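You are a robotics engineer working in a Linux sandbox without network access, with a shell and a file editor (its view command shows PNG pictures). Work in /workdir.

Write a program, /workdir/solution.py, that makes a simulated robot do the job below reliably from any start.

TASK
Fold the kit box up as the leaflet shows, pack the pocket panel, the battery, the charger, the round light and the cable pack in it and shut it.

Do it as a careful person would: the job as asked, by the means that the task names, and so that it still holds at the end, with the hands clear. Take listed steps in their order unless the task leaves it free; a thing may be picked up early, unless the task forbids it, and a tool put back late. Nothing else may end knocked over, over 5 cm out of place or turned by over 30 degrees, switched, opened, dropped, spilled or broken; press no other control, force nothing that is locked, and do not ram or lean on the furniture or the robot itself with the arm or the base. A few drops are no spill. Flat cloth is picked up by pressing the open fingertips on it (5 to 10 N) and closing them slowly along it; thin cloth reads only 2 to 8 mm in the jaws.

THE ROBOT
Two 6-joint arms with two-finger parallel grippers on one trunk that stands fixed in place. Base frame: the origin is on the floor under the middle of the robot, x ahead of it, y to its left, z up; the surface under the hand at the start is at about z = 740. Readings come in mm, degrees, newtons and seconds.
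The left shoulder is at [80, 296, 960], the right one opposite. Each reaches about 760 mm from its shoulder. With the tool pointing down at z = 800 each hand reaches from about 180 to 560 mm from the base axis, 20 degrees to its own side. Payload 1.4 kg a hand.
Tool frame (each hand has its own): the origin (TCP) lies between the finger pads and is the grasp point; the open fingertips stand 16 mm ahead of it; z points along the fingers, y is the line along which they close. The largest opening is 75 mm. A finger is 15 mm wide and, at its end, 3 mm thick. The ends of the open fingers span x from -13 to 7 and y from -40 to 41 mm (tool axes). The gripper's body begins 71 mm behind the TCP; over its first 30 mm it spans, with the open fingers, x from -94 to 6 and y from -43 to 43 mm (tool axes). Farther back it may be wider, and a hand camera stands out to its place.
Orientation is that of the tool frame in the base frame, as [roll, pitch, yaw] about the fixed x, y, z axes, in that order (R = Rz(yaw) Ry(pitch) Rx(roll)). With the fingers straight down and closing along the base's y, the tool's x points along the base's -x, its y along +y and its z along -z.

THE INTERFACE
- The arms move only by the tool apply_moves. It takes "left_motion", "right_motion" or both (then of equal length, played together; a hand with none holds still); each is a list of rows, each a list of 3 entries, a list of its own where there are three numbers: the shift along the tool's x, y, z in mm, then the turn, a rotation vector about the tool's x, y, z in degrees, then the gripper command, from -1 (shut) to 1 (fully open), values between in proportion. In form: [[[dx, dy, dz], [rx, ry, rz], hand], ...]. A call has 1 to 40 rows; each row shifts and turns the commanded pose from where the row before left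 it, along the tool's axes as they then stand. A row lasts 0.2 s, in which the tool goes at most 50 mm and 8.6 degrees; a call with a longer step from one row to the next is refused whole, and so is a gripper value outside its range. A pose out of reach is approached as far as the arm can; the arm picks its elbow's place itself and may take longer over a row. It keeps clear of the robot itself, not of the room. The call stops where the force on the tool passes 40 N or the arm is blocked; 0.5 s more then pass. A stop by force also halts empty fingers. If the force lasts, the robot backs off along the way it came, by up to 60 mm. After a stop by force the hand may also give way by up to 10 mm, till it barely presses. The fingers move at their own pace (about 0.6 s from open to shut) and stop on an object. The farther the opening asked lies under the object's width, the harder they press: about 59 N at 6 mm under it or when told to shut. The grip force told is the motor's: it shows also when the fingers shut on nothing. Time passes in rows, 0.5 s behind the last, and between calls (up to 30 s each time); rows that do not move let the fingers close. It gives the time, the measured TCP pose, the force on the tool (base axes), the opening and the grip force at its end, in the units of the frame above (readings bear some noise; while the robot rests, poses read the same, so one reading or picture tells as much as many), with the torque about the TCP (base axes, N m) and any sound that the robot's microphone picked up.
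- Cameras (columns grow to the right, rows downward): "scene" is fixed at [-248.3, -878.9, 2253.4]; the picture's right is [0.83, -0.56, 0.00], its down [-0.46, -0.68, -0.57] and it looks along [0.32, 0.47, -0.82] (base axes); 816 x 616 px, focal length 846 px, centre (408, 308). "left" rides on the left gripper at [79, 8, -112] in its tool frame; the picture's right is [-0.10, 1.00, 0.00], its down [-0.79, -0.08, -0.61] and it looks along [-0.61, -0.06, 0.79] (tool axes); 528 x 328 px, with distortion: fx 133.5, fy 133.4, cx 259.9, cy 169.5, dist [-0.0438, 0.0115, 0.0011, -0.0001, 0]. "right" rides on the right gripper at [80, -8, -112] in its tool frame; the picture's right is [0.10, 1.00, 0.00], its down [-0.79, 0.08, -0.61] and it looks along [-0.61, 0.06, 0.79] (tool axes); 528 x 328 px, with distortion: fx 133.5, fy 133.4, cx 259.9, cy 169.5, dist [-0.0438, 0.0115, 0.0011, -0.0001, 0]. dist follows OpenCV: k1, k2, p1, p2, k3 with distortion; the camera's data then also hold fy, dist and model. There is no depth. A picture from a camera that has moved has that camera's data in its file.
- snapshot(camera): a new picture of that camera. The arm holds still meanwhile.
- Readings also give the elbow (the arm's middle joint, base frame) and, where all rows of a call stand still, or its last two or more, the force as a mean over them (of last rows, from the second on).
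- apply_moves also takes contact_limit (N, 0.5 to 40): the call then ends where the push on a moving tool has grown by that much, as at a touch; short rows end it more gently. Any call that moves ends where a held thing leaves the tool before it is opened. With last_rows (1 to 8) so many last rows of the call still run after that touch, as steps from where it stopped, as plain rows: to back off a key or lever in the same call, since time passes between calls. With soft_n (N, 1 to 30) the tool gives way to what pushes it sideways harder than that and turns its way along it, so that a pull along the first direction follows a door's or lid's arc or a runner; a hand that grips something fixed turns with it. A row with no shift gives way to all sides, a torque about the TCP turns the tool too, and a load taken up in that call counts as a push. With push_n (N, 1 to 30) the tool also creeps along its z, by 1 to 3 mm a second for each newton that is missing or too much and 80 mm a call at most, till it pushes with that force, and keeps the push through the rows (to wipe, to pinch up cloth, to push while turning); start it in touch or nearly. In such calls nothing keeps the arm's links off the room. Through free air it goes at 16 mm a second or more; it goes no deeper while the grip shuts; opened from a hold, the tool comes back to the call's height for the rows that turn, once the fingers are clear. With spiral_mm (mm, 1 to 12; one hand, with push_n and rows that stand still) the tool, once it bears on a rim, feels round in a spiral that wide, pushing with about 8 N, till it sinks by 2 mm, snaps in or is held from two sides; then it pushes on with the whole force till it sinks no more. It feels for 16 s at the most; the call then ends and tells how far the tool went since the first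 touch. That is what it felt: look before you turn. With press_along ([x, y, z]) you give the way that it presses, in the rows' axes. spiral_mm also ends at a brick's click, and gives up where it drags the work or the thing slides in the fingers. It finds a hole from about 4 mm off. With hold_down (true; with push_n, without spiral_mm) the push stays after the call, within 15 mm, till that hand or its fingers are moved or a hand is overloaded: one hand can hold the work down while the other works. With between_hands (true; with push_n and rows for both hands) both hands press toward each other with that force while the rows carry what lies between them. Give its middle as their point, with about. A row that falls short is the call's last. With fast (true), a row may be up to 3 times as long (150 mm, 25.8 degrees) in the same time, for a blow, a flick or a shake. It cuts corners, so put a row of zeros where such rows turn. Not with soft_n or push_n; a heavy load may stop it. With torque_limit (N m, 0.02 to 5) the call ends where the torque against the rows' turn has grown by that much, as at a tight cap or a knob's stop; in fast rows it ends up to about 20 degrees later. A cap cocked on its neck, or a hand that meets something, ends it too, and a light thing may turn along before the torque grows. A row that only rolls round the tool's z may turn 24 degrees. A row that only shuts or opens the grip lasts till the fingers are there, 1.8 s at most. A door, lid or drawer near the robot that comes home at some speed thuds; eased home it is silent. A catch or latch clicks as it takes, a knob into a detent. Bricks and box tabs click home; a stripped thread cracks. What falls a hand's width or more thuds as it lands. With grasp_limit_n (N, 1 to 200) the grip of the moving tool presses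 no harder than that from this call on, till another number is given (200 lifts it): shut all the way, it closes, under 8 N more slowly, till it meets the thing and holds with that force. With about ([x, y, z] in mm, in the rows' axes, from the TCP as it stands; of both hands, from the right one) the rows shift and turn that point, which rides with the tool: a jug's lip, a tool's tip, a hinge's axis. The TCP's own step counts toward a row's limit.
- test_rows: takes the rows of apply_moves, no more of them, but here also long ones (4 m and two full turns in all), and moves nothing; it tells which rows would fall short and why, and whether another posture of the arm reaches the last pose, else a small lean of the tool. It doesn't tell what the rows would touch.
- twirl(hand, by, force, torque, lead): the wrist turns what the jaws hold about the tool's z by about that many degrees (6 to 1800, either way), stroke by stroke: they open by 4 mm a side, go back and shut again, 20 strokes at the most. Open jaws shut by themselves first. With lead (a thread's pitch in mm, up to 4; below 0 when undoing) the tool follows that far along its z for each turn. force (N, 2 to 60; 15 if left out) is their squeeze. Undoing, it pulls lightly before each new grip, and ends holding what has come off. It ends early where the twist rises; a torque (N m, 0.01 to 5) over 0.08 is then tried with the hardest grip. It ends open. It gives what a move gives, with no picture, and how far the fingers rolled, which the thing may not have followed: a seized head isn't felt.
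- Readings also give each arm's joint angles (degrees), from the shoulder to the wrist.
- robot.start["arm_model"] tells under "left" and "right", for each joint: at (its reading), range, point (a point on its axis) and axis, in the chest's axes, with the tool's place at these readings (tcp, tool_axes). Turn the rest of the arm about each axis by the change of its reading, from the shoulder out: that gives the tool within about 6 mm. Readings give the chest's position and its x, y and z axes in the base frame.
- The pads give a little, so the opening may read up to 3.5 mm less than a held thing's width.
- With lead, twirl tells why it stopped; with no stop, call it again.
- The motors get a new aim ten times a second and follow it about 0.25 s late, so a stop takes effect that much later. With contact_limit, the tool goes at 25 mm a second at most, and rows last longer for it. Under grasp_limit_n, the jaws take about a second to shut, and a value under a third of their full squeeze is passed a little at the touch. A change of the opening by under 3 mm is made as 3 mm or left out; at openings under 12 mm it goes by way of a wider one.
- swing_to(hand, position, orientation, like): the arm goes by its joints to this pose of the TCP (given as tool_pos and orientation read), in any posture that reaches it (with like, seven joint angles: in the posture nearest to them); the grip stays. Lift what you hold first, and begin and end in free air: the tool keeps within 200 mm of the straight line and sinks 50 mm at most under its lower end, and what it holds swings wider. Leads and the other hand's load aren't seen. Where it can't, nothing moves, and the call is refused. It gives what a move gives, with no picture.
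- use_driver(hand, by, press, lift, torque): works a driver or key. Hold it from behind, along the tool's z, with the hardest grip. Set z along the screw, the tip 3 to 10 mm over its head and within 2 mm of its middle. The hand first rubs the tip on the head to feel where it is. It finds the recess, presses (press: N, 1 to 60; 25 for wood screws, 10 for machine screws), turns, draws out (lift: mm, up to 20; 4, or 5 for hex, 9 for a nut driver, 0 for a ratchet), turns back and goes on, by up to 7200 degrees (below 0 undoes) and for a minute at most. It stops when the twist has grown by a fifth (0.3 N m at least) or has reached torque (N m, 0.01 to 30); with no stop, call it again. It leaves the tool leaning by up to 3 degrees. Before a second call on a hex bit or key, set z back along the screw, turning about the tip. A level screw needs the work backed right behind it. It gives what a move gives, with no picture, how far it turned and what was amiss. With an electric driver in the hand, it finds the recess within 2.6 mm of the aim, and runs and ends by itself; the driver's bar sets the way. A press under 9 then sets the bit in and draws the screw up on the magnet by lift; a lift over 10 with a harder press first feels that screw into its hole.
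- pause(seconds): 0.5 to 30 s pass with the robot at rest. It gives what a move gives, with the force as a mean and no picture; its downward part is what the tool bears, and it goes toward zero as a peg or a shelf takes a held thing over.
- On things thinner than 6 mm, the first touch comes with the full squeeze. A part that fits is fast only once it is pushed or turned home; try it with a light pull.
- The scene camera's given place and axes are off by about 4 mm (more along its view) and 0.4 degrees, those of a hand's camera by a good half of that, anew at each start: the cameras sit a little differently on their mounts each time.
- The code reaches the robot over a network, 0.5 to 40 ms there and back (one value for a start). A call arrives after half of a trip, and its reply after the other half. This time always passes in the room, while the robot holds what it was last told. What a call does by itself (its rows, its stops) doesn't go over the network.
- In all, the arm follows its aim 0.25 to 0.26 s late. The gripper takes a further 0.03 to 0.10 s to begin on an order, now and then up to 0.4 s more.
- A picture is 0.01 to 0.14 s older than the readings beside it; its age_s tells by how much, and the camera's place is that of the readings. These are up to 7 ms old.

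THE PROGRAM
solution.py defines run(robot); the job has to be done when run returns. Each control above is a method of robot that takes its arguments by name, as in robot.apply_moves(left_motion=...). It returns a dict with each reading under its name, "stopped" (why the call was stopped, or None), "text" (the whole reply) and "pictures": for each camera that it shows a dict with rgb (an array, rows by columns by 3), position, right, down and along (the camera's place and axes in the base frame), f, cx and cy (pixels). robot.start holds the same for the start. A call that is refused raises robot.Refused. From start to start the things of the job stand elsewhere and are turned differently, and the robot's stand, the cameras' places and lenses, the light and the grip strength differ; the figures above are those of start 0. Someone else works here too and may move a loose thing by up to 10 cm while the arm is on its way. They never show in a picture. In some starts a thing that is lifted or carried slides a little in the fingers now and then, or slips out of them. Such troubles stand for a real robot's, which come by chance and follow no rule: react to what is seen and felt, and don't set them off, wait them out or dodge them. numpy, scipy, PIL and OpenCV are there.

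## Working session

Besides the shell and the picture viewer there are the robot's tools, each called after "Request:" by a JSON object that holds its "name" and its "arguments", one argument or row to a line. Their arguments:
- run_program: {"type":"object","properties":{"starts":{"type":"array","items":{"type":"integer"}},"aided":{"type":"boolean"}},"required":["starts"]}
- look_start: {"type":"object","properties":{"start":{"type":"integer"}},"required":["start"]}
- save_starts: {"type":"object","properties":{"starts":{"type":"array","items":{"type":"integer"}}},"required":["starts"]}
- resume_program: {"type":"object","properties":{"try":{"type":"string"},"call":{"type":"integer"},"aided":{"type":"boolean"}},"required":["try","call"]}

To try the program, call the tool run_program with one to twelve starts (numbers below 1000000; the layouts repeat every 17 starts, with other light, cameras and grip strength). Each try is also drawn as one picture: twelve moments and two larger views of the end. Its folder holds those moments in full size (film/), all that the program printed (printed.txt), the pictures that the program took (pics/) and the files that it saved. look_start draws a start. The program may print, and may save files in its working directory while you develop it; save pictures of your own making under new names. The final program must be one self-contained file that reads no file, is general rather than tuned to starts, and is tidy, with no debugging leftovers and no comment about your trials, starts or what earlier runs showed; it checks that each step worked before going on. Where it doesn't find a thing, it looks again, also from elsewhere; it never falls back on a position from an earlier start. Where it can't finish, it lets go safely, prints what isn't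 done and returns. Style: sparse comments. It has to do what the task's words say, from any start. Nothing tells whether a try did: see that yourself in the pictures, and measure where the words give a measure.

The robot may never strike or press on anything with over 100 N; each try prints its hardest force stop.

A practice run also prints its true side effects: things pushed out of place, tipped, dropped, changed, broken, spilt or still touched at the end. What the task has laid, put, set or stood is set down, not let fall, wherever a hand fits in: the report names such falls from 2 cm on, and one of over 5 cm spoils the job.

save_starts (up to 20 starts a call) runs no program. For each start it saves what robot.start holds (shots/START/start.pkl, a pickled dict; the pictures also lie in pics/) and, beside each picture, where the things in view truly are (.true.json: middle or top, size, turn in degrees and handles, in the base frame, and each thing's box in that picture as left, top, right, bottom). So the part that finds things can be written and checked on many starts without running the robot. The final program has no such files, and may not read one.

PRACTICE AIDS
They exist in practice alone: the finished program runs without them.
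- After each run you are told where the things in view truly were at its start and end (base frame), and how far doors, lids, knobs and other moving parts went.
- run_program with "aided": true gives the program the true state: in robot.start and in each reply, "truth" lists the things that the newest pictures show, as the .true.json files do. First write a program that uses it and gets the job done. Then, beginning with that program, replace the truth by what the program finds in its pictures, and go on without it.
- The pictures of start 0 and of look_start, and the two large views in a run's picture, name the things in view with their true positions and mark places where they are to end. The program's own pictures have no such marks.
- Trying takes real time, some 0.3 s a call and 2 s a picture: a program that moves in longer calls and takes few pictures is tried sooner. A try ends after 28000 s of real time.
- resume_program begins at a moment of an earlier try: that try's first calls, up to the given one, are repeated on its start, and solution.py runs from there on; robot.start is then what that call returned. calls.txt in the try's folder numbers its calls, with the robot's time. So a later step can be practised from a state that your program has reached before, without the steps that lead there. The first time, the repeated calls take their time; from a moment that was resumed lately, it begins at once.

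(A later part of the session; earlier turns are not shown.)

Request:
{"name": "run_program", "arguments": {
  "starts": [300,301,302,303,304,305,306,307,308,309]
}}

```text
start 300: the program ran to its end; ended at 937 s after 370 calls; force stops 0; side effects: none; picture: runs/107_start300/film.png
truly, at the start (base frame, mm): kit box middle [477.0, 65.0, 741.0], turned -172.0 degrees; pocket panel middle [514.0, -450.0, 748.0], turned 162.0 degrees; kit box inside top [477.0, 63.0, 743.0], turned -172.0 degrees; battery middle [387.0, -375.0, 749.0], turned 91.0 degrees; charger middle [661.0, 311.0, 749.0], turned 40.0 degrees; round light middle [575.0, 333.0, 749.0], turned -20.0 degrees; cable pack middle [336.0, 395.0, 749.0], turned 148.0 degrees; kit box right lid wing middle [394.0, -184.0, 741.0], turned to 0.0 degrees (shut 90.0, open 0.0); kit box lid flap middle [526.0, -271.0, 741.0], turned to 0.0 degrees (shut 90.0, open 0.0); kit box inner wall middle [451.0, 241.0, 741.0], turned to -0.0 degrees (shut 90.0, open 0.0); kit box right front ear middle [333.0, 163.0, 741.0], turned to -0.0 degrees (shut 90.0, open 0.0); kit box wall top middle [456.0, 212.0, 741.0], turned to -0.0 degrees (shut 90.0, open 0.0); kit box lid middle [510.0, -164.0, 741.0], turned to 0.0 degrees (shut 90.0, open 0.0); kit box front wall middle [460.0, 182.0, 741.0], turned to -0.0 degrees (shut 90.0, open 0.0); kit box right back ear middle [367.0, -70.0, 741.0], turned to 0.0 degrees (shut 90.0, open 0.0)
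truly, at the end (base frame, mm): kit box middle [394.0, 74.0, 741.0], turned -165.0 degrees; kit box inside top [394.0, 72.0, 743.0], turned -165.0 degrees; kit box wall top middle [371.0, 159.0, 795.0], turned to 89.5 degrees (shut 90.0, open 0.0); kit box front wall middle [370.0, 162.0, 768.0], turned to 89.5 degrees (shut 90.0, open 0.0); kit box inner wall middle [372.0, 156.0, 769.0], turned to 89.7 degrees (shut 90.0, open 0.0); kit box lid flap middle [373.0, 151.0, 772.0], turned to 87.2 degrees (shut 90.0, open 0.0); kit box lid middle [396.0, 67.0, 794.0], turned to 92.5 degrees (shut 90.0, open 0.0); kit box left lid wing middle [488.0, 95.0, 773.0], turned to 91.7 degrees (shut 90.0, open 0.0); kit box left side middle [492.0, 100.0, 768.0], turned to 89.3 degrees (shut 90.0, open 0.0); kit box right lid wing middle [302.0, 45.0, 773.0], turned to 92.1 degrees (shut 90.0, open 0.0); kit box right side middle [296.0, 47.0, 768.0], turned to 90.0 degrees (shut 90.0, open 0.0); kit box right back ear middle [347.0, -30.0, 768.0], turned to 89.5 degrees (shut 90.0, open 0.0); kit box back wall middle [418.0, -16.0, 768.0], turned to 87.6 degrees (shut 90.0, open 0.0)
truly, parts that move: kit box right lid wing turns from 90 (shut) to 0 (open) degrees: 0 at the start, 0 to 156.3 on the way, 92.1 at the end; kit box lid flap turns from 90 (shut) to 0 (open) degrees: 0 at the start, -16.7 to 114.6 on the way, 87.2 at the end; kit box inner wall turns from 90 (shut) to 0 (open) degrees: -0 at the start, -0 to 110.3 on the way, 89.7 at the end; kit box right front ear turns from 90 (shut) to 0 (open) degrees: -0 at the start, -38.9 to 149.7 on the way, 89.6 at the end; kit box wall top turns from 90 (shut) to 0 (open) degrees: -0 at the start, -0.4 to 97.9 on the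 way, 89.5 at the end; kit box lid turns from 90 (shut) to 0 (open) degrees: 0 at the start, -0.2 to 92.5 on the way, 92.5 at the end; kit box front wall turns from 90 (shut) to 0 (open) degrees: -0 at the start, -0.2 to 90.5 on the way, 89.5 at the end; kit box right back ear turns from 90 (shut) to 0 (open) degrees: 0 at the start, -38.8 to 159.6 on the way, 89.5 at the end
Trying again, as the finger slipped over the edge.
The box is folded, packed and shut.

start 301: the program ran to its end; ended at 904 s after 349 calls; force stops 0; side effects: none; picture: runs/107_start301/film.png
truly, at the start (base frame, mm): kit box middle [412.0, 143.0, 741.0], turned -178.0 degrees; pocket panel middle [402.0, -459.0, 748.0], turned 92.0 degrees; kit box inside top [413.0, 141.0, 743.0], turned -178.0 degrees; battery middle [360.0, -338.0, 749.0], turned -9.0 degrees; charger middle [332.0, 403.0, 749.0], turned 103.0 degrees; round light middle [311.0, 508.0, 749.0], turned 156.0 degrees; cable pack middle [667.0, 451.0, 749.0], turned -42.0 degrees; kit box right front ear middle [280.0, 255.0, 741.0], turned to -0.0 degrees (shut 90.0, open 0.0); kit box wall top middle [406.0, 291.0, 741.0], turned to -0.0 degrees (shut 90.0, open 0.0); kit box front wall middle [408.0, 261.0, 741.0], turned to -0.0 degrees (shut 90.0, open 0.0); kit box inner wall middle [405.0, 320.0, 741.0], turned to -0.0 degrees (shut 90.0, open 0.0); kit box right side middle [284.0, 138.0, 741.0], turned to 0.0 degrees (shut 90.0, open 0.0); kit box lid flap middle [426.0, -197.0, 741.0], turned to 0.0 degrees (shut 90.0, open 0.0); kit box left front ear middle [536.0, 265.0, 741.0], turned to -0.0 degrees (shut 90.0, open 0.0); kit box right back ear middle [289.0, 20.0, 741.0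], turned to 0.0 degrees (shut 90.0, open 0.0); kit box right lid wing middle [304.0, -97.0, 741.0], turned to 0.0 degrees (shut 90.0, open 0.0)
truly, at the end (base frame, mm): kit box inside top [367.0, 12.0, 743.0], turned -170.0 degrees; kit box wall top middle [351.0, 101.0, 794.0], turned to 92.7 degrees (shut 90.0, open 0.0); kit box front wall middle [350.0, 105.0, 768.0], turned to 89.5 degrees (shut 90.0, open 0.0); kit box inner wall middle [352.0, 97.0, 768.0], turned to 86.5 degrees (shut 90.0, open 0.0); kit box lid flap middle [352.0, 93.0, 773.0], turned to 87.4 degrees (shut 90.0, open 0.0); kit box right back ear middle [310.0, -86.0, 768.0], turned to 89.5 degrees (shut 90.0, open 0.0); kit box back wall middle [382.0, -77.0, 768.0], turned to 87.6 degrees (shut 90.0, open 0.0); kit box lid middle [368.0, 7.0, 795.0], turned to 92.3 degrees (shut 90.0, open 0.0); kit box right lid wing middle [272.0, -6.0, 774.0], turned to 91.4 degrees (shut 90.0, open 0.0)
truly, parts that move: kit box right front ear turns from 90 (shut) to 0 (open) degrees: -0 at the start, -45.5 to 149.6 on the way, 89.6 at the end; kit box wall top turns from 90 (shut) to 0 (open) degrees: -0 at the start, -0.2 to 98 on the way, 92.7 at the end; kit box front wall turns from 90 (shut) to 0 (open) degrees: -0 at the start, -0.2 to 90.5 on the way, 89.5 at the end; kit box inner wall turns from 90 (shut) to 0 (open) degrees: -0 at the start, -0 to 110.1 on the way, 86.5 at the end; kit box right side turns from 90 (shut) to 0 (open) degrees: 0 at the start, 0 to 151.1 on the way, 89.8 at the end; kit box lid flap turns from 90 (shut) to 0 (open) degrees: 0 at the start, -14.3 to 115.2 on the way, 87.4 at the end; kit box left front ear turns from 90 (shut) to 0 (open) degrees: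 -0 at the start, -46.6 to 149.8 on the way, 89.6 at the end; kit box right back ear turns from 90 (shut) to 0 (open) degrees: 0 at the start, -23.2 to 159.4 on the way, 89.5 at the end
The box is folded, packed and shut.

start 302: the program ran to its end; ended at 831 s after 330 calls; force stops 0; side effects: none; picture: runs/107_start302/film.png
truly, at the start (base frame, mm): kit box middle [500.0, 67.0, 741.0], turned 172.0 degrees; pocket panel middle [602.0, -424.0, 748.0], turned 95.0 degrees; kit box inside top [500.0, 65.0, 743.0], turned 172.0 degrees; battery middle [470.0, -425.0, 749.0], turned -147.0 degrees; charger middle [350.0, 321.0, 749.0], turned -130.0 degrees; round light middle [443.0, 339.0, 749.0], turned 95.0 degrees; cable pack middle [547.0, 396.0, 749.0], turned -67.0 degrees; kit box right front ear middle [390.0, 201.0, 741.0], turned to -0.0 degrees (shut 90.0, open 0.0); kit box right side middle [373.0, 85.0, 741.0], turned to 0.0 degrees (shut 90.0, open 0.0); kit box inner wall middle [525.0, 242.0, 741.0], turned to -0.0 degrees (shut 90.0, open 0.0); kit box wall top middle [521.0, 213.0, 741.0], turned to -0.0 degrees (shut 90.0, open 0.0); kit box front wall middle [517.0, 184.0, 741.0], turned to -0.0 degrees (shut 90.0, open 0.0); kit box right back ear middle [357.0, -32.0, 741.0], turned to 0.0 degrees (shut 90.0, open 0.0); kit box lid flap middle [453.0, -270.0, 741.0], turned to 0.0 degrees (shut 90.0, open 0.0); kit box right lid wing middle [351.0, -149.0, 741.0], turned to 0.0 degrees (shut 90.0, open 0.0); kit box lid middle [468.0, -162.0, 741.0], turned to 0.0 degrees (shut 90.0, open 0.0)
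truly, at the end (base frame, mm): kit box inside top [390.0, 69.0, 743.0], turned -166.0 degrees; kit box wall top middle [367.0, 157.0, 794.0], turned to 92.5 degrees (shut 90.0, open 0.0); kit box front wall middle [367.0, 160.0, 768.0], turned to 89.5 degrees (shut 90.0, open 0.0); kit box lid flap middle [370.0, 149.0, 768.0], turned to 86.1 degrees (shut 90.0, open 0.0); kit box lid middle [391.0, 64.0, 792.0], turned to 93.7 degrees (shut 90.0, open 0.0); kit box left side middle [488.0, 96.0, 768.0], turned to 89.8 degrees (shut 90.0, open 0.0); kit box left lid wing middle [484.0, 91.0, 771.0], turned to 91.9 degrees (shut 90.0, open 0.0); kit box right side middle [291.0, 46.0, 768.0], turned to 89.9 degrees (shut 90.0, open 0.0); kit box right lid wing middle [297.0, 43.0, 771.0], turned to 92.5 degrees (shut 90.0, open 0.0); kit box right back ear middle [342.0, -33.0, 768.0], turned to 89.5 degrees (shut 90.0, open 0.0); kit box back wall middle [413.0, -19.0, 768.0], turned to 87.7 degrees (shut 90.0, open 0.0)
truly, parts that move: kit box right front ear turns from 90 (shut) to 0 (open) degrees: -0 at the start, -58.7 to 149.5 on the way, 89.6 at the end; kit box right side turns from 90 (shut) to 0 (open) degrees: 0 at the start, 0 to 155 on the way, 89.9 at the end; kit box inner wall turns from 90 (shut) to 0 (open) degrees: -0 at the start, -0 to 110.9 on the way, 86.8 at the end; kit box wall top turns from 90 (shut) to 0 (open) degrees: -0 at the start, -0.3 to 97.9 on the way, 92.5 at the end; kit box front wall turns from 90 (shut) to 0 (open) degrees: -0 at the start, -0.2 to 90.5 on the way, 89.5 at the end; kit box right back ear turns from 90 (shut) to 0 (open) degrees: 0 at the start, -58.6 to 159.4 on the way, 89.5 at the end; kit box lid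 flap turns from 90 (shut) to 0 (open) degrees: 0 at the start, -17.7 to 114.1 on the way, 86.1 at the end; kit box right lid wing turns from 90 (shut) to 0 (open) degrees: 0 at the start, 0 to 156.9 on the way, 92.5 at the end
The box is folded, packed and shut.

start 303: the program ran to its end; ended at 808 s after 337 calls; force stops 0; side effects: none; picture: runs/107_start303/film.png
truly, at the start (base frame, mm): kit box middle [443.0, 36.0, 741.0], turned 146.0 degrees; pocket panel middle [530.0, -412.0, 748.0], turned 94.0 degrees; kit box inside top [442.0, 34.0, 743.0], turned 146.0 degrees; battery middle [319.0, -409.0, 749.0], turned -70.0 degrees; charger middle [325.0, 328.0, 749.0], turned -120.0 degrees; round light middle [556.0, 411.0, 749.0], turned -175.0 degrees; cable pack middle [603.0, 285.0, 749.0], turned 142.0 degrees; kit box lid flap middle [251.0, -244.0, 741.0], turned to 0.0 degrees (shut 90.0, open 0.0); kit box left lid wing middle [408.0, -224.0, 741.0], turned to 0.0 degrees (shut 90.0, open 0.0); kit box lid middle [312.0, -155.0, 741.0], turned to 0.0 degrees (shut 90.0, open 0.0); kit box right front ear middle [404.0, 205.0, 741.0], turned to -0.0 degrees (shut 90.0, open 0.0); kit box right lid wing middle [213.0, -91.0, 741.0], turned to 0.0 degrees (shut 90.0, open 0.0)
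truly, at the end (base frame, mm): kit box inside top [379.0, 62.0, 743.0], turned -165.0 degrees; kit box wall top middle [356.0, 150.0, 795.0], turned to 89.3 degrees (shut 90.0, open 0.0); kit box front wall middle [355.0, 153.0, 768.0], turned to 89.5 degrees (shut 90.0, open 0.0); kit box inner wall middle [357.0, 146.0, 769.0], turned to 90.0 degrees (shut 90.0, open 0.0); kit box lid flap middle [358.0, 142.0, 771.0], turned to 87.0 degrees (shut 90.0, open 0.0); kit box lid middle [381.0, 57.0, 794.0], turned to 92.7 degrees (shut 90.0, open 0.0); kit box left side middle [477.0, 90.0, 768.0], turned to 89.7 degrees (shut 90.0, open 0.0); kit box right lid wing middle [287.0, 36.0, 773.0], turned to 92.0 degrees (shut 90.0, open 0.0); kit box right side middle [280.0, 38.0, 768.0], turned to 89.8 degrees (shut 90.0, open 0.0); kit box right back ear middle [331.0, -40.0, 768.0], turned to 89.5 degrees (shut 90.0, open 0.0); kit box back wall middle [402.0, -26.0, 768.0], turned to 87.6 degrees (shut 90.0, open 0.0)
truly, parts that move: kit box lid flap turns from 90 (shut) to 0 (open) degrees: 0 at the start, -15.6 to 113.3 on the way, 87 at the end; kit box left lid wing turns from 90 (shut) to 0 (open) degrees: 0 at the start, 0 to 155.6 on the way, 91.6 at the end; kit box lid turns from 90 (shut) to 0 (open) degrees: 0 at the start, -0.2 to 92.7 on the way, 92.7 at the end; kit box right front ear turns from 90 (shut) to 0 (open) degrees: -0 at the start, -39.2 to 149.4 on the way, 89.6 at the end; kit box right lid wing turns from 90 (shut) to 0 (open) degrees: 0 at the start, 0 to 156.2 on the way, 92 at the end; kit box right side turns from 90 (shut) to 0 (open) degrees: 0 at the start, 0 to 149.5 on the way, 89.8 at the end; kit box back wall turns from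 90 (shut) to 0 (open) degrees: -0 at the start, -1.3 to 90.6 on the way, 87.6 at the end; kit box right back ear turns from 90 (shut) to 0 (open) degrees: 0 at the start, -39.2 to 159.3 on the way, 89.5 at the end
The box is folded, packed and shut.

start 304: the program ran to its end; ended at 904 s after 358 calls; force stops 0; side effects: none; picture: runs/107_start304/film.png
truly, at the start (base frame, mm): kit box middle [354.0, 116.0, 741.0], turned -160.0 degrees; pocket panel middle [488.0, -418.0, 748.0], turned -6.0 degrees; kit box inside top [354.0, 114.0, 743.0], turned -160.0 degrees; battery middle [263.0, -311.0, 749.0], turned -91.0 degrees; charger middle [535.0, 372.0, 749.0], turned 143.0 degrees; round light middle [242.0, 524.0, 749.0], turned -114.0 degrees; cable pack middle [245.0, 368.0, 749.0], turned -149.0 degrees; kit box inner wall middle [293.0, 283.0, 741.0], turned to -0.0 degrees (shut 90.0, open 0.0); kit box wall top middle [303.0, 255.0, 741.0], turned to -0.0 degrees (shut 90.0, open 0.0); kit box front wall middle [313.0, 227.0, 741.0], turned to -0.0 degrees (shut 90.0, open 0.0); kit box right front ear middle [193.0, 183.0, 741.0], turned to -0.0 degrees (shut 90.0, open 0.0); kit box left front ear middle [434.0, 270.0, 741.0], turned to -0.0 degrees (shut 90.0, open 0.0); kit box right lid wing middle [324.0, -145.0, 741.0], turned to 0.0 degrees (shut 90.0, open 0.0); kit box lid flap middle [470.0, -203.0, 741.0], turned to 0.0 degrees (shut 90.0, open 0.0); kit box right side middle [233.0, 72.0, 741.0], turned to 0.0 degrees (shut 90.0, open 0.0); kit box left side middle [474.0, 160.0, 741.0], turned to 0.0 degrees (shut 90.0, open 0.0)
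truly, at the end (base frame, mm): kit box inside top [366.0, 10.0, 743.0], turned -164.0 degrees; kit box wall top middle [341.0, 96.0, 795.0], turned to 87.4 degrees (shut 90.0, open 0.0); kit box front wall middle [340.0, 100.0, 768.0], turned to 89.5 degrees (shut 90.0, open 0.0); kit box inner wall middle [342.0, 93.0, 769.0], turned to 91.9 degrees (shut 90.0, open 0.0); kit box lid flap middle [343.0, 88.0, 772.0], turned to 87.4 degrees (shut 90.0, open 0.0); kit box right back ear middle [320.0, -94.0, 768.0], turned to 89.5 degrees (shut 90.0, open 0.0); kit box back wall middle [390.0, -78.0, 768.0], turned to 87.6 degrees (shut 90.0, open 0.0); kit box right lid wing middle [274.0, -18.0, 774.0], turned to 92.1 degrees (shut 90.0, open 0.0); kit box lid middle [367.0, 4.0, 795.0], turned to 92.3 degrees (shut 90.0, open 0.0); kit box right side middle [267.0, -16.0, 768.0], turned to 89.8 degrees (shut 90.0, open 0.0); kit box left side middle [463.0, 39.0, 768.0], turned to 89.3 degrees (shut 90.0, open 0.0)
truly, parts that move: kit box inner wall turns from 90 (shut) to 0 (open) degrees: -0 at the start, -0 to 109 on the way, 91.9 at the end; kit box wall top turns from 90 (shut) to 0 (open) degrees: -0 at the start, -0.4 to 98.1 on the way, 87.4 at the end; kit box front wall turns from 90 (shut) to 0 (open) degrees: -0 at the start, -0 to 90.5 on the way, 89.5 at the end; kit box right front ear turns from 90 (shut) to 0 (open) degrees: -0 at the start, -35.9 to 149.5 on the way, 89.6 at the end; kit box left front ear turns from 90 (shut) to 0 (open) degrees: -0 at the start, -35.5 to 149.3 on the way, 89.6 at the end; kit box right lid wing turns from 90 (shut) to 0 (open) degrees: 0 at the start, 0 to 155.7 on the way, 92.1 at the end; kit box lid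 flap turns from 90 (shut) to 0 (open) degrees: 0 at the start, -16.9 to 115 on the way, 87.4 at the end; kit box right side turns from 90 (shut) to 0 (open) degrees: 0 at the start, 0 to 148.7 on the way, 89.8 at the end
Trying again, as the finger slipped over the edge.
The box is folded, packed and shut.

start 305: the program ran to its end; ended at 854 s after 344 calls; force stops 0; side effects: none; picture: runs/107_start305/film.png
truly, at the start (base frame, mm): kit box middle [407.0, -53.0, 741.0], turned -178.0 degrees; pocket panel middle [635.0, -478.0, 748.0], turned 166.0 degrees; kit box inside top [407.0, -55.0, 743.0], turned -178.0 degrees; battery middle [439.0, -460.0, 749.0], turned 153.0 degrees; charger middle [588.0, 388.0, 749.0], turned 43.0 degrees; round light middle [572.0, 290.0, 749.0], turned -117.0 degrees; cable pack middle [468.0, 235.0, 749.0], turned 63.0 degrees; kit box lid flap middle [417.0, -393.0, 741.0], turned to 0.0 degrees (shut 90.0, open 0.0); kit box right lid wing middle [297.0, -292.0, 741.0], turned to 0.0 degrees (shut 90.0, open 0.0); kit box lid middle [414.0, -285.0, 741.0], turned to 0.0 degrees (shut 90.0, open 0.0); kit box left lid wing middle [532.0, -284.0, 741.0], turned to 0.0 degrees (shut 90.0, open 0.0); kit box right back ear middle [283.0, -175.0, 741.0], turned to 0.0 degrees (shut 90.0, open 0.0); kit box back wall middle [411.0, -172.0, 741.0], turned to -0.0 degrees (shut 90.0, open 0.0); kit box inner wall middle [402.0, 124.0, 741.0], turned to -0.0 degrees (shut 90.0, open 0.0)
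truly, at the end (base frame, mm): kit box inside top [408.0, 35.0, 743.0], turned -172.0 degrees; kit box wall top middle [395.0, 125.0, 795.0], turned to 83.4 degrees (shut 90.0, open 0.0); kit box front wall middle [395.0, 128.0, 768.0], turned to 89.5 degrees (shut 90.0, open 0.0); kit box inner wall middle [396.0, 121.0, 769.0], turned to 95.8 degrees (shut 90.0, open 0.0); kit box lid flap middle [396.0, 116.0, 770.0], turned to 86.7 degrees (shut 90.0, open 0.0); kit box right back ear middle [349.0, -61.0, 768.0], turned to 89.5 degrees (shut 90.0, open 0.0); kit box back wall middle [421.0, -55.0, 768.0], turned to 87.7 degrees (shut 90.0, open 0.0); kit box lid middle [409.0, 30.0, 793.0], turned to 93.1 degrees (shut 90.0, open 0.0); kit box right side middle [307.0, 22.0, 768.0], turned to 89.7 degrees (shut 90.0, open 0.0); kit box right lid wing middle [313.0, 19.0, 773.0], turned to 91.9 degrees (shut 90.0, open 0.0)
truly, parts that move: kit box lid flap turns from 90 (shut) to 0 (open) degrees: 0 at the start, -15 to 114.2 on the way, 86.7 at the end; kit box right lid wing turns from 90 (shut) to 0 (open) degrees: 0 at the start, 0 to 155.6 on the way, 91.9 at the end; kit box lid turns from 90 (shut) to 0 (open) degrees: 0 at the start, -0.2 to 93.1 on the way, 93.1 at the end; kit box left lid wing turns from 90 (shut) to 0 (open) degrees: 0 at the start, 0 to 155.6 on the way, 91.9 at the end; kit box right back ear turns from 90 (shut) to 0 (open) degrees: 0 at the start, -40 to 159.9 on the way, 89.5 at the end; kit box back wall turns from 90 (shut) to 0 (open) degrees: -0 at the start, -1.4 to 90.6 on the way, 87.7 at the end; kit box inner wall turns from 90 (shut) to 0 (open) degrees: -0 at the start, -0 to 110.8 on the way, 95.8 at the end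; kit box right front ear turns from 90 (shut) to 0 (open) degrees: -0 at the start, -19.5 to 149 on the way, 89.6 at the end
Trying again, as the finger slipped over the edge.
The box is folded, packed and shut.

start 306: the program ran to its end; ended at 872 s after 368 calls; force stops 0; side effects: none; picture: runs/107_start306/film.png
truly, at the start (base frame, mm): kit box middle [368.0, 102.0, 741.0], turned 153.0 degrees; pocket panel middle [482.0, -249.0, 748.0], turned -173.0 degrees; kit box inside top [367.0, 101.0, 743.0], turned 153.0 degrees; battery middle [308.0, -423.0, 749.0], turned 58.0 degrees; charger middle [416.0, 481.0, 749.0], turned -90.0 degrees; round light middle [271.0, 492.0, 749.0], turned -163.0 degrees; cable pack middle [471.0, 375.0, 749.0], turned 19.0 degrees; kit box right front ear middle [308.0, 265.0, 741.0], turned to -0.0 degrees (shut 90.0, open 0.0); kit box wall top middle [436.0, 234.0, 741.0], turned to -0.0 degrees (shut 90.0, open 0.0); kit box front wall middle [422.0, 207.0, 741.0], turned to -0.0 degrees (shut 90.0, open 0.0); kit box inner wall middle [449.0, 260.0, 741.0], turned to -0.0 degrees (shut 90.0, open 0.0); kit box right side middle [254.0, 161.0, 741.0], turned to 0.0 degrees (shut 90.0, open 0.0); kit box left front ear middle [536.0, 148.0, 741.0], turned to -0.0 degrees (shut 90.0, open 0.0); kit box left lid wing middle [365.0, -160.0, 741.0], turned to 0.0 degrees (shut 90.0, open 0.0); kit box left side middle [482.0, 43.0, 741.0], turned to 0.0 degrees (shut 90.0, open 0.0); kit box right back ear middle [200.0, 57.0, 741.0], turned to 0.0 degrees (shut 90.0, open 0.0)
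truly, at the end (base frame, mm): kit box inside top [339.0, 102.0, 743.0], turned -157.0 degrees; kit box wall top middle [304.0, 185.0, 794.0], turned to 92.4 degrees (shut 90.0, open 0.0); kit box front wall middle [303.0, 188.0, 768.0], turned to 89.5 degrees (shut 90.0, open 0.0); kit box inner wall middle [305.0, 181.0, 768.0], turned to 86.9 degrees (shut 90.0, open 0.0); kit box lid flap middle [307.0, 177.0, 770.0], turned to 86.6 degrees (shut 90.0, open 0.0); kit box left side middle [432.0, 144.0, 768.0], turned to 89.6 degrees (shut 90.0, open 0.0); kit box lid middle [341.0, 97.0, 793.0], turned to 93.2 degrees (shut 90.0, open 0.0); kit box right lid wing middle [252.0, 62.0, 772.0], turned to 92.1 degrees (shut 90.0, open 0.0); kit box right side middle [245.0, 64.0, 768.0], turned to 89.9 degrees (shut 90.0, open 0.0); kit box right back ear middle [307.0, -6.0, 768.0], turned to 89.5 degrees (shut 90.0, open 0.0); kit box back wall middle [375.0, 18.0, 768.0], turned to 87.7 degrees (shut 90.0, open 0.0)
truly, parts that move: kit box right front ear turns from 90 (shut) to 0 (open) degrees: -0 at the start, -43.8 to 149.6 on the way, 89.6 at the end; kit box wall top turns from 90 (shut) to 0 (open) degrees: -0 at the start, -0.3 to 98 on the way, 92.4 at the end; kit box front wall turns from 90 (shut) to 0 (open) degrees: -0 at the start, -1.1 to 90.5 on the way, 89.5 at the end; kit box inner wall turns from 90 (shut) to 0 (open) degrees: -0 at the start, -0 to 110.8 on the way, 86.9 at the end; kit box right side turns from 90 (shut) to 0 (open) degrees: 0 at the start, 0 to 150.6 on the way, 89.9 at the end; kit box left front ear turns from 90 (shut) to 0 (open) degrees: -0 at the start, -19.4 to 149.9 on the way, 89.6 at the end; kit box left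 lid wing turns from 90 (shut) to 0 (open) degrees: 0 at the start, 0 to 155.8 on the way, 91.7 at the end; kit box left side turns from 90 (shut) to 0 (open) degrees: 0 at the start, 0 to 149.7 on the way, 89.6 at the end
Trying again, as the finger slipped over the edge.
The box is folded, packed and shut.

start 307: the program ran to its end; ended at 923 s after 355 calls; force stops 0; side effects: none; picture: runs/107_start307/film.png
truly, at the start (base frame, mm): kit box middle [459.0, 45.0, 741.0], turned 162.0 degrees; pocket panel middle [685.0, -296.0, 748.0], turned -27.0 degrees; kit box inside top [459.0, 43.0, 743.0], turned 162.0 degrees; battery middle [479.0, -503.0, 749.0], turned 75.0 degrees; charger middle [672.0, 298.0, 749.0], turned 32.0 degrees; round light middle [516.0, 393.0, 749.0], turned 165.0 degrees; cable pack middle [565.0, 468.0, 749.0], turned 86.0 degrees; kit box lid flap middle [352.0, -277.0, 741.0], turned to 0.0 degrees (shut 90.0, open 0.0); kit box left lid wing middle [497.0, -215.0, 741.0], turned to 0.0 degrees (shut 90.0, open 0.0); kit box lid middle [387.0, -174.0, 741.0], turned to -0.0 degrees (shut 90.0, open 0.0); kit box right front ear middle [375.0, 197.0, 741.0], turned to -0.0 degrees (shut 90.0, open 0.0); kit box right lid wing middle [274.0, -141.0, 741.0], turned to 0.0 degrees (shut 90.0, open 0.0); kit box inner wall middle [515.0, 214.0, 741.0], turned to -0.0 degrees (shut 90.0, open 0.0)
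truly, at the end (base frame, mm): kit box inside top [383.0, -22.0, 743.0], turned -172.0 degrees; kit box right back ear middle [323.0, -118.0, 768.0], turned to 89.5 degrees (shut 90.0, open 0.0); kit box back wall middle [395.0, -113.0, 768.0], turned to 87.7 degrees (shut 90.0, open 0.0); kit box wall top middle [371.0, 67.0, 795.0], turned to 85.7 degrees (shut 90.0, open 0.0); kit box front wall middle [370.0, 70.0, 768.0], turned to 89.5 degrees (shut 90.0, open 0.0); kit box inner wall middle [371.0, 63.0, 769.0], turned to 93.5 degrees (shut 90.0, open 0.0); kit box lid flap middle [372.0, 59.0, 770.0], turned to 86.8 degrees (shut 90.0, open 0.0); kit box right lid wing middle [288.0, -37.0, 773.0], turned to 91.5 degrees (shut 90.0, open 0.0); kit box right side middle [282.0, -34.0, 768.0], turned to 89.8 degrees (shut 90.0, open 0.0); kit box lid middle [384.0, -28.0, 793.0], turned to 93.0 degrees (shut 90.0, open 0.0)
truly, parts that move: kit box lid flap turns from 90 (shut) to 0 (open) degrees: 0 at the start, -15 to 114 on the way, 86.8 at the end; kit box left lid wing turns from 90 (shut) to 0 (open) degrees: 0 at the start, 0 to 155 on the way, 91.5 at the end; kit box lid turns from 90 (shut) to 0 (open) degrees: -0 at the start, -0.1 to 93 on the way, 93 at the end; kit box right front ear turns from 90 (shut) to 0 (open) degrees: -0 at the start, -47.2 to 149.8 on the way, 89.6 at the end; kit box right lid wing turns from 90 (shut) to 0 (open) degrees: 0 at the start, 0 to 155.7 on the way, 91.5 at the end; kit box inner wall turns from 90 (shut) to 0 (open) degrees: -0 at the start, -0 to 110.2 on the way, 93.5 at the end; kit box right side turns from 90 (shut) to 0 (open) degrees: 0 at the start, 0 to 151.6 on the way, 89.8 at the end; kit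 box right back ear turns from 90 (shut) to 0 (open) degrees: 0 at the start, -47.1 to 159.4 on the way, 89.5 at the end
The box is folded, packed and shut.

start 308: the program ran to its end; ended at 921 s after 378 calls; force stops 0; side effects: none; picture: runs/107_start308/film.png
truly, at the start (base frame, mm): kit box middle [449.0, 128.0, 741.0], turned -172.0 degrees; pocket panel middle [702.0, -287.0, 748.0], turned 114.0 degrees; kit box inside top [449.0, 126.0, 743.0], turned -172.0 degrees; battery middle [467.0, -313.0, 749.0], turned 8.0 degrees; charger middle [600.0, 473.0, 749.0], turned 151.0 degrees; round light middle [467.0, 512.0, 749.0], turned 149.0 degrees; cable pack middle [373.0, 399.0, 749.0], turned -176.0 degrees; kit box lid flap middle [494.0, -209.0, 741.0], turned to 0.0 degrees (shut 90.0, open 0.0); kit box right lid wing middle [363.0, -121.0, 741.0], turned to 0.0 degrees (shut 90.0, open 0.0); kit box inner wall middle [425.0, 304.0, 741.0], turned to -0.0 degrees (shut 90.0, open 0.0); kit box lid middle [480.0, -101.0, 741.0], turned to 0.0 degrees (shut 90.0, open 0.0); kit box wall top middle [429.0, 275.0, 741.0], turned to -0.0 degrees (shut 90.0, open 0.0); kit box right front ear middle [306.0, 227.0, 741.0], turned to -0.0 degrees (shut 90.0, open 0.0); kit box front wall middle [433.0, 245.0, 741.0], turned to -0.0 degrees (shut 90.0, open 0.0); kit box right back ear middle [337.0, -6.0, 741.0], turned to 0.0 degrees (shut 90.0, open 0.0)
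truly, at the end (base frame, mm): kit box middle [367.0, 9.0, 741.0], turned -163.0 degrees; kit box inside top [367.0, 7.0, 743.0], turned -163.0 degrees; kit box wall top middle [341.0, 94.0, 794.0], turned to 94.1 degrees (shut 90.0, open 0.0); kit box front wall middle [340.0, 97.0, 768.0], turned to 89.5 degrees (shut 90.0, open 0.0); kit box right back ear middle [323.0, -97.0, 768.0], turned to 89.5 degrees (shut 90.0, open 0.0); kit box inner wall middle [342.0, 90.0, 768.0], turned to 85.1 degrees (shut 90.0, open 0.0); kit box lid flap middle [344.0, 86.0, 772.0], turned to 87.2 degrees (shut 90.0, open 0.0); kit box back wall middle [394.0, -80.0, 768.0], turned to 87.6 degrees (shut 90.0, open 0.0); kit box right lid wing middle [276.0, -22.0, 774.0], turned to 91.9 degrees (shut 90.0, open 0.0); kit box right side middle [270.0, -20.0, 768.0], turned to 89.8 degrees (shut 90.0, open 0.0); kit box lid middle [369.0, 2.0, 794.0], turned to 92.5 degrees (shut 90.0, open 0.0); kit box left side middle [464.0, 39.0, 768.0], turned to 89.7 degrees (shut 90.0, open 0.0)
truly, parts that move: kit box lid flap turns from 90 (shut) to 0 (open) degrees: 0 at the start, -13.9 to 115 on the way, 87.2 at the end; kit box right lid wing turns from 90 (shut) to 0 (open) degrees: 0 at the start, 0 to 155.9 on the way, 91.9 at the end; kit box inner wall turns from 90 (shut) to 0 (open) degrees: -0 at the start, -0 to 110.2 on the way, 85.1 at the end; kit box lid turns from 90 (shut) to 0 (open) degrees: 0 at the start, -0.1 to 92.5 on the way, 92.5 at the end; kit box wall top turns from 90 (shut) to 0 (open) degrees: -0 at the start, -0 to 98.2 on the way, 94.1 at the end; kit box right front ear turns from 90 (shut) to 0 (open) degrees: -0 at the start, -22.3 to 149.3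 on the way, 89.6 at the end; kit box front wall turns from 90 (shut) to 0 (open) degrees: -0 at the start, -1.6 to 90.5 on the way, 89.5 at the end; kit box right back ear turns from 90 (shut) to 0 (open) degrees: 0 at the start, -46 to 160.1 on the way, 89.5 at the end
Trying again, as the finger slipped over the edge.
The box is folded, packed and shut.

start 309: the program ran to its end; ended at 1026 s after 372 calls; force stops 0; side effects: none; picture: runs/107_start309/film.png
truly, at the start (base frame, mm): kit box middle [418.0, 99.0, 741.0], turned 176.0 degrees; pocket panel middle [614.0, -240.0, 748.0], turned 37.0 degrees; kit box inside top [418.0, 97.0, 743.0], turned 176.0 degrees; battery middle [360.0, -354.0, 749.0], turned -117.0 degrees; charger middle [642.0, 182.0, 749.0], turned -112.0 degrees; round light middle [500.0, 467.0, 749.0], turned 55.0 degrees; cable pack middle [312.0, 369.0, 749.0], turned -174.0 degrees; kit box right front ear middle [298.0, 225.0, 741.0], turned to -0.0 degrees (shut 90.0, open 0.0); kit box right side middle [290.0, 107.0, 741.0], turned to 0.0 degrees (shut 90.0, open 0.0); kit box front wall middle [426.0, 217.0, 741.0], turned to -0.0 degrees (shut 90.0, open 0.0); kit box wall top middle [428.0, 247.0, 741.0], turned to -0.0 degrees (shut 90.0, open 0.0); kit box inner wall middle [430.0, 276.0, 741.0], turned to -0.0 degrees (shut 90.0, open 0.0); kit box right back ear middle [282.0, -10.0, 741.0], turned to 0.0 degrees (shut 90.0, open 0.0); kit box lid flap middle [395.0, -240.0, 741.0], turned to 0.0 degrees (shut 90.0, open 0.0); kit box back wall middle [410.0, -19.0, 741.0], turned to -0.0 degrees (shut 90.0, open 0.0); kit box left front ear middle [554.0, 207.0, 741.0], turned to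 -0.0 degrees (shut 90.0, open 0.0)
truly, at the end (base frame, mm): kit box middle [381.0, -16.0, 741.0], turned -173.0 degrees; kit box inside top [381.0, -18.0, 743.0], turned -173.0 degrees; kit box right back ear middle [320.0, -113.0, 768.0], turned to 89.5 degrees (shut 90.0, open 0.0); kit box back wall middle [392.0, -108.0, 768.0], turned to 87.6 degrees (shut 90.0, open 0.0); kit box wall top middle [369.0, 72.0, 795.0], turned to 89.4 degrees (shut 90.0, open 0.0); kit box front wall middle [369.0, 75.0, 768.0], turned to 89.5 degrees (shut 90.0, open 0.0); kit box inner wall middle [370.0, 68.0, 769.0], turned to 89.8 degrees (shut 90.0, open 0.0); kit box lid flap middle [370.0, 63.0, 771.0], turned to 87.0 degrees (shut 90.0, open 0.0); kit box right lid wing middle [285.0, -32.0, 773.0], turned to 91.8 degrees (shut 90.0, open 0.0); kit box right side middle [280.0, -29.0, 768.0], turned to 90.2 degrees (shut 90.0, open 0.0); kit box lid middle [381.0, -23.0, 794.0], turned to 92.7 degrees (shut 90.0, open 0.0)
truly, parts that move: kit box right front ear turns from 90 (shut) to 0 (open) degrees: -0 at the start, -34.8 to 149.8 on the way, 89.6 at the end; kit box right side turns from 90 (shut) to 0 (open) degrees: 0 at the start, 0 to 148.4 on the way, 90.2 at the end; kit box front wall turns from 90 (shut) to 0 (open) degrees: -0 at the start, -0.3 to 90.5 on the way, 89.5 at the end; kit box wall top turns from 90 (shut) to 0 (open) degrees: -0 at the start, -0.3 to 97.8 on the way, 89.4 at the end; kit box inner wall turns from 90 (shut) to 0 (open) degrees: -0 at the start, -0 to 110 on the way, 89.8 at the end; kit box right back ear turns from 90 (shut) to 0 (open) degrees: 0 at the start, -16.8 to 159 on the way, 89.5 at the end; kit box lid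 flap turns from 90 (shut) to 0 (open) degrees: 0 at the start, -16.5 to 114.8 on the way, 87 at the end; kit box back wall turns from 90 (shut) to 0 (open) degrees: -0 at the start, -1.4 to 90.6 on the way, 87.6 at the end
The box is folded, packed and shut.
```

View /workdir/runs/107_start305/film.png

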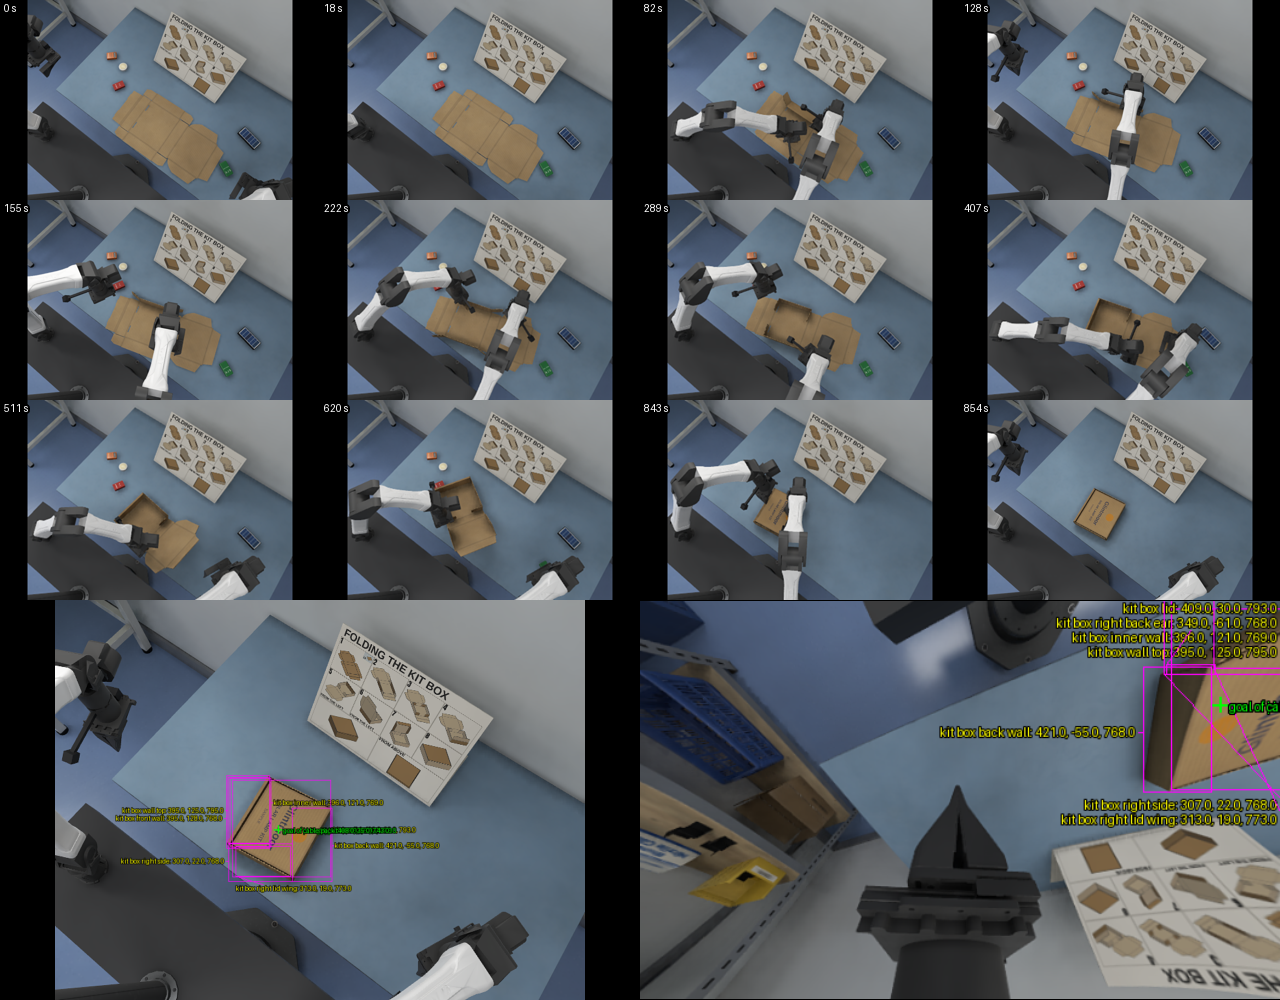

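```bash
cd /workdir; ls runs/107_start305 runs/107_start305/pics | head -30; sed -n 18,50p runs/107_start305/calls.txt | cut -c1-160; sed -n 1,32p runs/106_start229/out.txt | cut -c1-200; cat tmp/lib.py
```

```text
runs/107_start305:
calls.txt
film
film.png
pics
printed.txt
solution.py

runs/107_start305/pics:
000_left.json
000_left.png
000_right.json
000_right.png
000_scene.json
000_scene.png
002_left.json
002_left.png
003_right.json
003_right.png
006_left.json
006_left.png
007_right.json
007_right.png
009_left.json
009_left.png
010_right.json
010_right.png
012_left.json
012_left.png
013_right.json
18 15.2 s snapshot
19 18.0 s apply_moves
20 18.0 s snapshot
21 53.0 s apply_moves
22 53.0 s snapshot
23 53.0 s snapshot
24 56.1 s apply_moves
25 58.3 s apply_moves
26 60.8 s apply_moves
27 62.5 s apply_moves
28 65.8 s apply_moves
29 67.5 s apply_moves
30 71.3 s apply_moves
31 73.4 s apply_moves
32 74.2 s apply_moves
33 76.7 s apply_moves
34 79.3 s apply_moves
35 80.8 s apply_moves
36 82.3 s apply_moves
37 83.9 s apply_moves
38 85.4 s apply_moves
39 87.0 s apply_moves
40 88.5 s apply_moves
41 90.6 s apply_moves
42 93.0 s apply_moves
43 93.0 s snapshot
44 93.0 s snapshot
45 119.7 s apply_moves
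46 119.7 s snapshot
47 119.8 s snapshot
48 121.7 s apply_moves
49 126.3 s apply_moves
50 127.6 s apply_moves
blank 0.78 360.0 72.0 -12 0 13 leaflet 0.8 628.0 40.0 14 pocke 1.15 batte 0.89 charg 0.86 round 0.61 cable 0.91 MARK cal 20
PLAN side- right [-101.5    0. ] flip 1 lean 0 cost 3.7 [ 0.   0.1 15.  60.  60. ]
53s look [139, 136] #23 b371,74,-12  | est [371.7  74.1 -12.2] 
56s hold [ 1.5 -0.7 -0.3] #24 b371,74,-12  F [-1.  1.  1.] w75
58s down 0.3 #25 b371,74,-12  F [-0.7 -0.9 11.6] w75
60s edge [-0.1 -3.6 -2. ] #26 b372,73,-12 rs=6 F [-9.7 -4.7 -1. ] w75
62s seat [ 0.4 -1.5  0.8] #27 b372,73,-12 rs=-0 F [0.3 1.1 0.2] w75
65s edge [42.6 -4.1  2. ] #28 b375,70,-10  F [-0.1 -1.3 -0.9] w75
Trying again, as the finger slipped over the edge.
73s look [327, 277, 235] #34 b375,70,-10  | est [374.7  69.9  -9.9] 
PLAN side- right [-101.5  -35. ] flip 1 lean 0 cost 4.1 [ 0.9  1.  30.  60.  30. ]
85s look [169, 152] #37 b375,70,-10  | est [374.7  69.8  -9.8] 
88s hold [ 0.3 -1.8  2.1] #38 b375,70,-10  F [ 0.  -1.2 -0.2] w75
90s down -0.3 #39 b375,70,-10  F [ 0.5  3.2 11.5] w75
92s edge [-0.5 -1.4 -2.6] #40 b375,70,-10 rs=5 F [-9.   1.1 -1.5] w75
94s seat [-0.9 -2.1 -0.3] #41 b375,70,-10 rs=1 F [-0.3  0.7 -0. ] w75
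97s edge [ 0.6 -4.3 -3.6] #42 b376,68,-9 rs=13 F [-10.1  -0.4  -3.3] w75
99s seat [-0.5 -2.2  0.3] #43 b376,68,-9 rs=0 F [0.5 1.2 0.1] w75
103s edge [ 2.6 -5.6 -3.4] #44 b378,67,-8 rs=25 F [-12.9  -1.4  -1. ] w75
105s seat [ 0.  -5.2 -1.1] #45 b378,67,-8 rs=9 F [0.4 0.3 0. ] w75
108s edge [ 0.2 -0.6 -0.5] #47 b378,67,-8 rs=38 F [-7.3 -2.  -1. ] w75
111s over [ 1.4 -0.6  3.2] #48 b378,67,-8 rbe=-16 rfe=-16 rs=143 F [-7.1  0.5 16.3] w29
112s held -2.1 [  6.2   0.  -11.1] #49 b378,67,-8 rbe=-26 rfe=-26 rs=146 F [-5.   0.6 13.1] w29
114s held -0.2 [ 5.5  0.  -9.9] #50 b378,67,-8 rbe=-28 rfe=-29 F [-4.   0.7 13.7] w29
116s held 0.7 [ 4.6  0.  -8.3] #51 b378,67,-8  F [-6.2 -1.7 10.9] w29
117s held 0.6 [ 3.8  0.  -6.9] #52 b378,67,-8  F [-2.5  1.2 11.2] w29
119s held 0.6 [ 3.2  0.  -5.7] #53 b378,67,-8  F [-4.3 -2.  10.2] w29
120s held 0.2 [ 2.7  0.  -4.9] #54 b378,67,-8  F [-3.1 -1.6  7.5] w29
125s look [200, 144] #58 b378,67,-8 rbe=-13 rfe=-13 rs=86 | est [377.6  65.9  -7.7] side-=85~0 fear-=-14~1 bear-=-13~0
MARK side- 58
PLACE 3 [362.  70.  -8.]
TOUCH -1 left [-101.5  -45.    27.5]
import pickle,glob,json,sys,os,time
for f in ['kin','box','est','see','ctl','plan','ways','job','move','fold','pack','top']:
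    if os.path.exists(f'/workdir/src/{f}.py'): exec(compile(open(f'/workdir/src/{f}.py').read(),f'/workdir/src/{f}.py','exec'))
np.set_printoptions(precision=1,suppress=True,linewidth=200)
def truth(s):
    t=json.load(open(glob.glob(f'/workdir/shots/{s}/pics/*scene.true.json')[0]))
    return {x['name']:x for x in t['things']}
def start(s): return pickle.load(open(f'/workdir/shots/{s}/start.pkl','rb'))
def truebox(s):
    b=truth(s)['kit box'];return frame(rz(b['yaw']+180),(*b['centre'][:2],740))
class FakeRobot:
    """ideal arms, no pictures"""
    Refused=RuntimeError
    def __init__(s,st):
        s.start=start(st);s.T={h:read_pose(s.start,h) for h in HANDS};s.w={h:75 for h in HANDS};s.log=[(0,0,{})];s.n=0;s.t=0
    def reply(s):
        r={'heard':'click','text':'','stopped':None,'clock':s.t}
        for h in HANDS:
            r[h+'_tool_pos']=s.T[h][:3,3];r[h+'_orientation']=Rotation.from_matrix(s.T[h][:3,:3]).as_euler('xyz',degrees=True);r[h+'_grip_width']=s.w[h];r[h+'_ft_force']=[0,0,0]
        return r
    def item(s,n): return ''
    def pause(s,seconds): s.t+=seconds;return s.reply()
    def apply_moves(s,fast=False,**k):
        n=0
        for h in HANDS:
            for d,r,g in k.get(h+'_motion',[]):
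                assert np.linalg.norm(d)<=50*(1+2*fast) and np.linalg.norm(r)<=8.6*(1+2*fast),(d,r)
                s.T[h]=s.T[h]@frame(rot(r),d);s.w[h]=(g+1)*37.5;n=len(k[h+'_motion'])
        s.t+=n*.2+.5;s.n+=1
        return s.reply()
def fake(cls,x,y,yaw):
    j=cls(FakeRobot(3));j.world.x[World.BOX]=x,y,0,0,0,yaw
    j.look=lambda *a,**k:0;j.mark=lambda n:0;j.note=lambda *a,**k:0;j.arms.miss=lambda h:np.zeros(3)
    return j
def survey(s):
    out,tr=pickle.load(open(glob.glob(f'/workdir/runs/05[01]_start{s+17}/survey.pkl')[0],'rb'))
    return [Picture(*o[:3]) for o in out]
def sheet(ims,cols,out='tmp/m.png'):
    H=max(i.shape[0] for i in ims);W=max(i.shape[1] for i in ims)
    o=np.zeros((H*((len(ims)+cols-1)//cols),W*cols,3),'u1')
    for k,i in enumerate(ims): o[k//cols*H:k//cols*H+i.shape[0],k%cols*W:k%cols*W+i.shape[1]]=np.clip(i,0,255)
    cv2.imwrite(out,o[...,::-1])
def surveyed(s):
    P=survey(s);P=[P[-1]]+P[:2]+P[3:13];w=World();w.x,w.P=pickle.load(open('/workdir/tmp/worlds.pkl','rb'))[s];return w,P
def picfiles(run):
    log=pickle.load(open(f'/workdir/runs/{run}/log.pkl','rb'));fs=sorted(glob.glob(f'/workdir/runs/{run}/pics/*.png'))
    snaps=[i for i,l in enumerate(log) if l[0]=='snapshot'];fs=[f for f in fs if not os.path.basename(f).startswith('000')]
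    return dict(zip(snaps[::-1],fs[::-1]))
TN={'front':'front wall','top':'wall top','inner':'inner wall','back':'back wall','lid':'lid','flap':'lid flap','side+':'left side','side-':'right side','fear+':'left front ear','fear-':'right front ear','bear+':'left back ear','bear-':'right back ear','wing+':'left lid wing','wing-':'right lid wing'}
def trueworld(log,i):
    T={}
    for l in log[:i+1]:
        for t in l[2].get('truth',[]): T[t['name']]=t
    w=World();b=T['kit box'];w.x[World.BOX]=*b['centre'][:2],0,0,0,b['yaw']+180
    for n in NAMES[1:]: w.expect(n,T['kit box '+TN[n]]['now'],1)
    return w,T
def rowposes(log,i,h):
    rows=log[i][1].get(h+'_motion',[]);j=max(k for k in range(i) if 'left_tool_pos' in log[k][2]);T=read_pose(log[j][2],h);out=[T]
    for d,r,g in rows: T=T@frame(rot(r),d);out.append(T)
    return np.array(out)
def state(run,mark):
    import zlib,base64
    d=pickle.loads(zlib.decompress(base64.b64decode(pickle.load(open(f'/workdir/runs/{run}/marks.pkl','rb'))[mark][1])))
    j=Job(FakeRobot(3));j.world.x,j.world.P,j.arms.command,j.arms.opening=d[:4];vars(j).update(d[7]);j.world.table_edge=MAP[j.table_top][:,0].min();j.note=lambda *a,**k:0
    w=j.world
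    if len(w.x)==83: w.x=np.delete(w.x,68);w.P=np.delete(np.delete(w.P,68,0),68,1)
    return j
def picture(run,i):
    log=pickle.load(open(f'/workdir/runs/{run}/log.pkl','rb'));cam=log[i][1]['camera'];data=dict(log[i][2]['pictures'][cam]);data['rgb']=cv2.imread(picfiles(run)[i])[...,::-1]
    q=None
    if cam in HANDS:
        j=max(k for k in range(i) if 'left_tool_pos' in log[k][2]);q=ik(cam,read_pose(log[j][2],cam))
    return Picture(cam,data,q)
```

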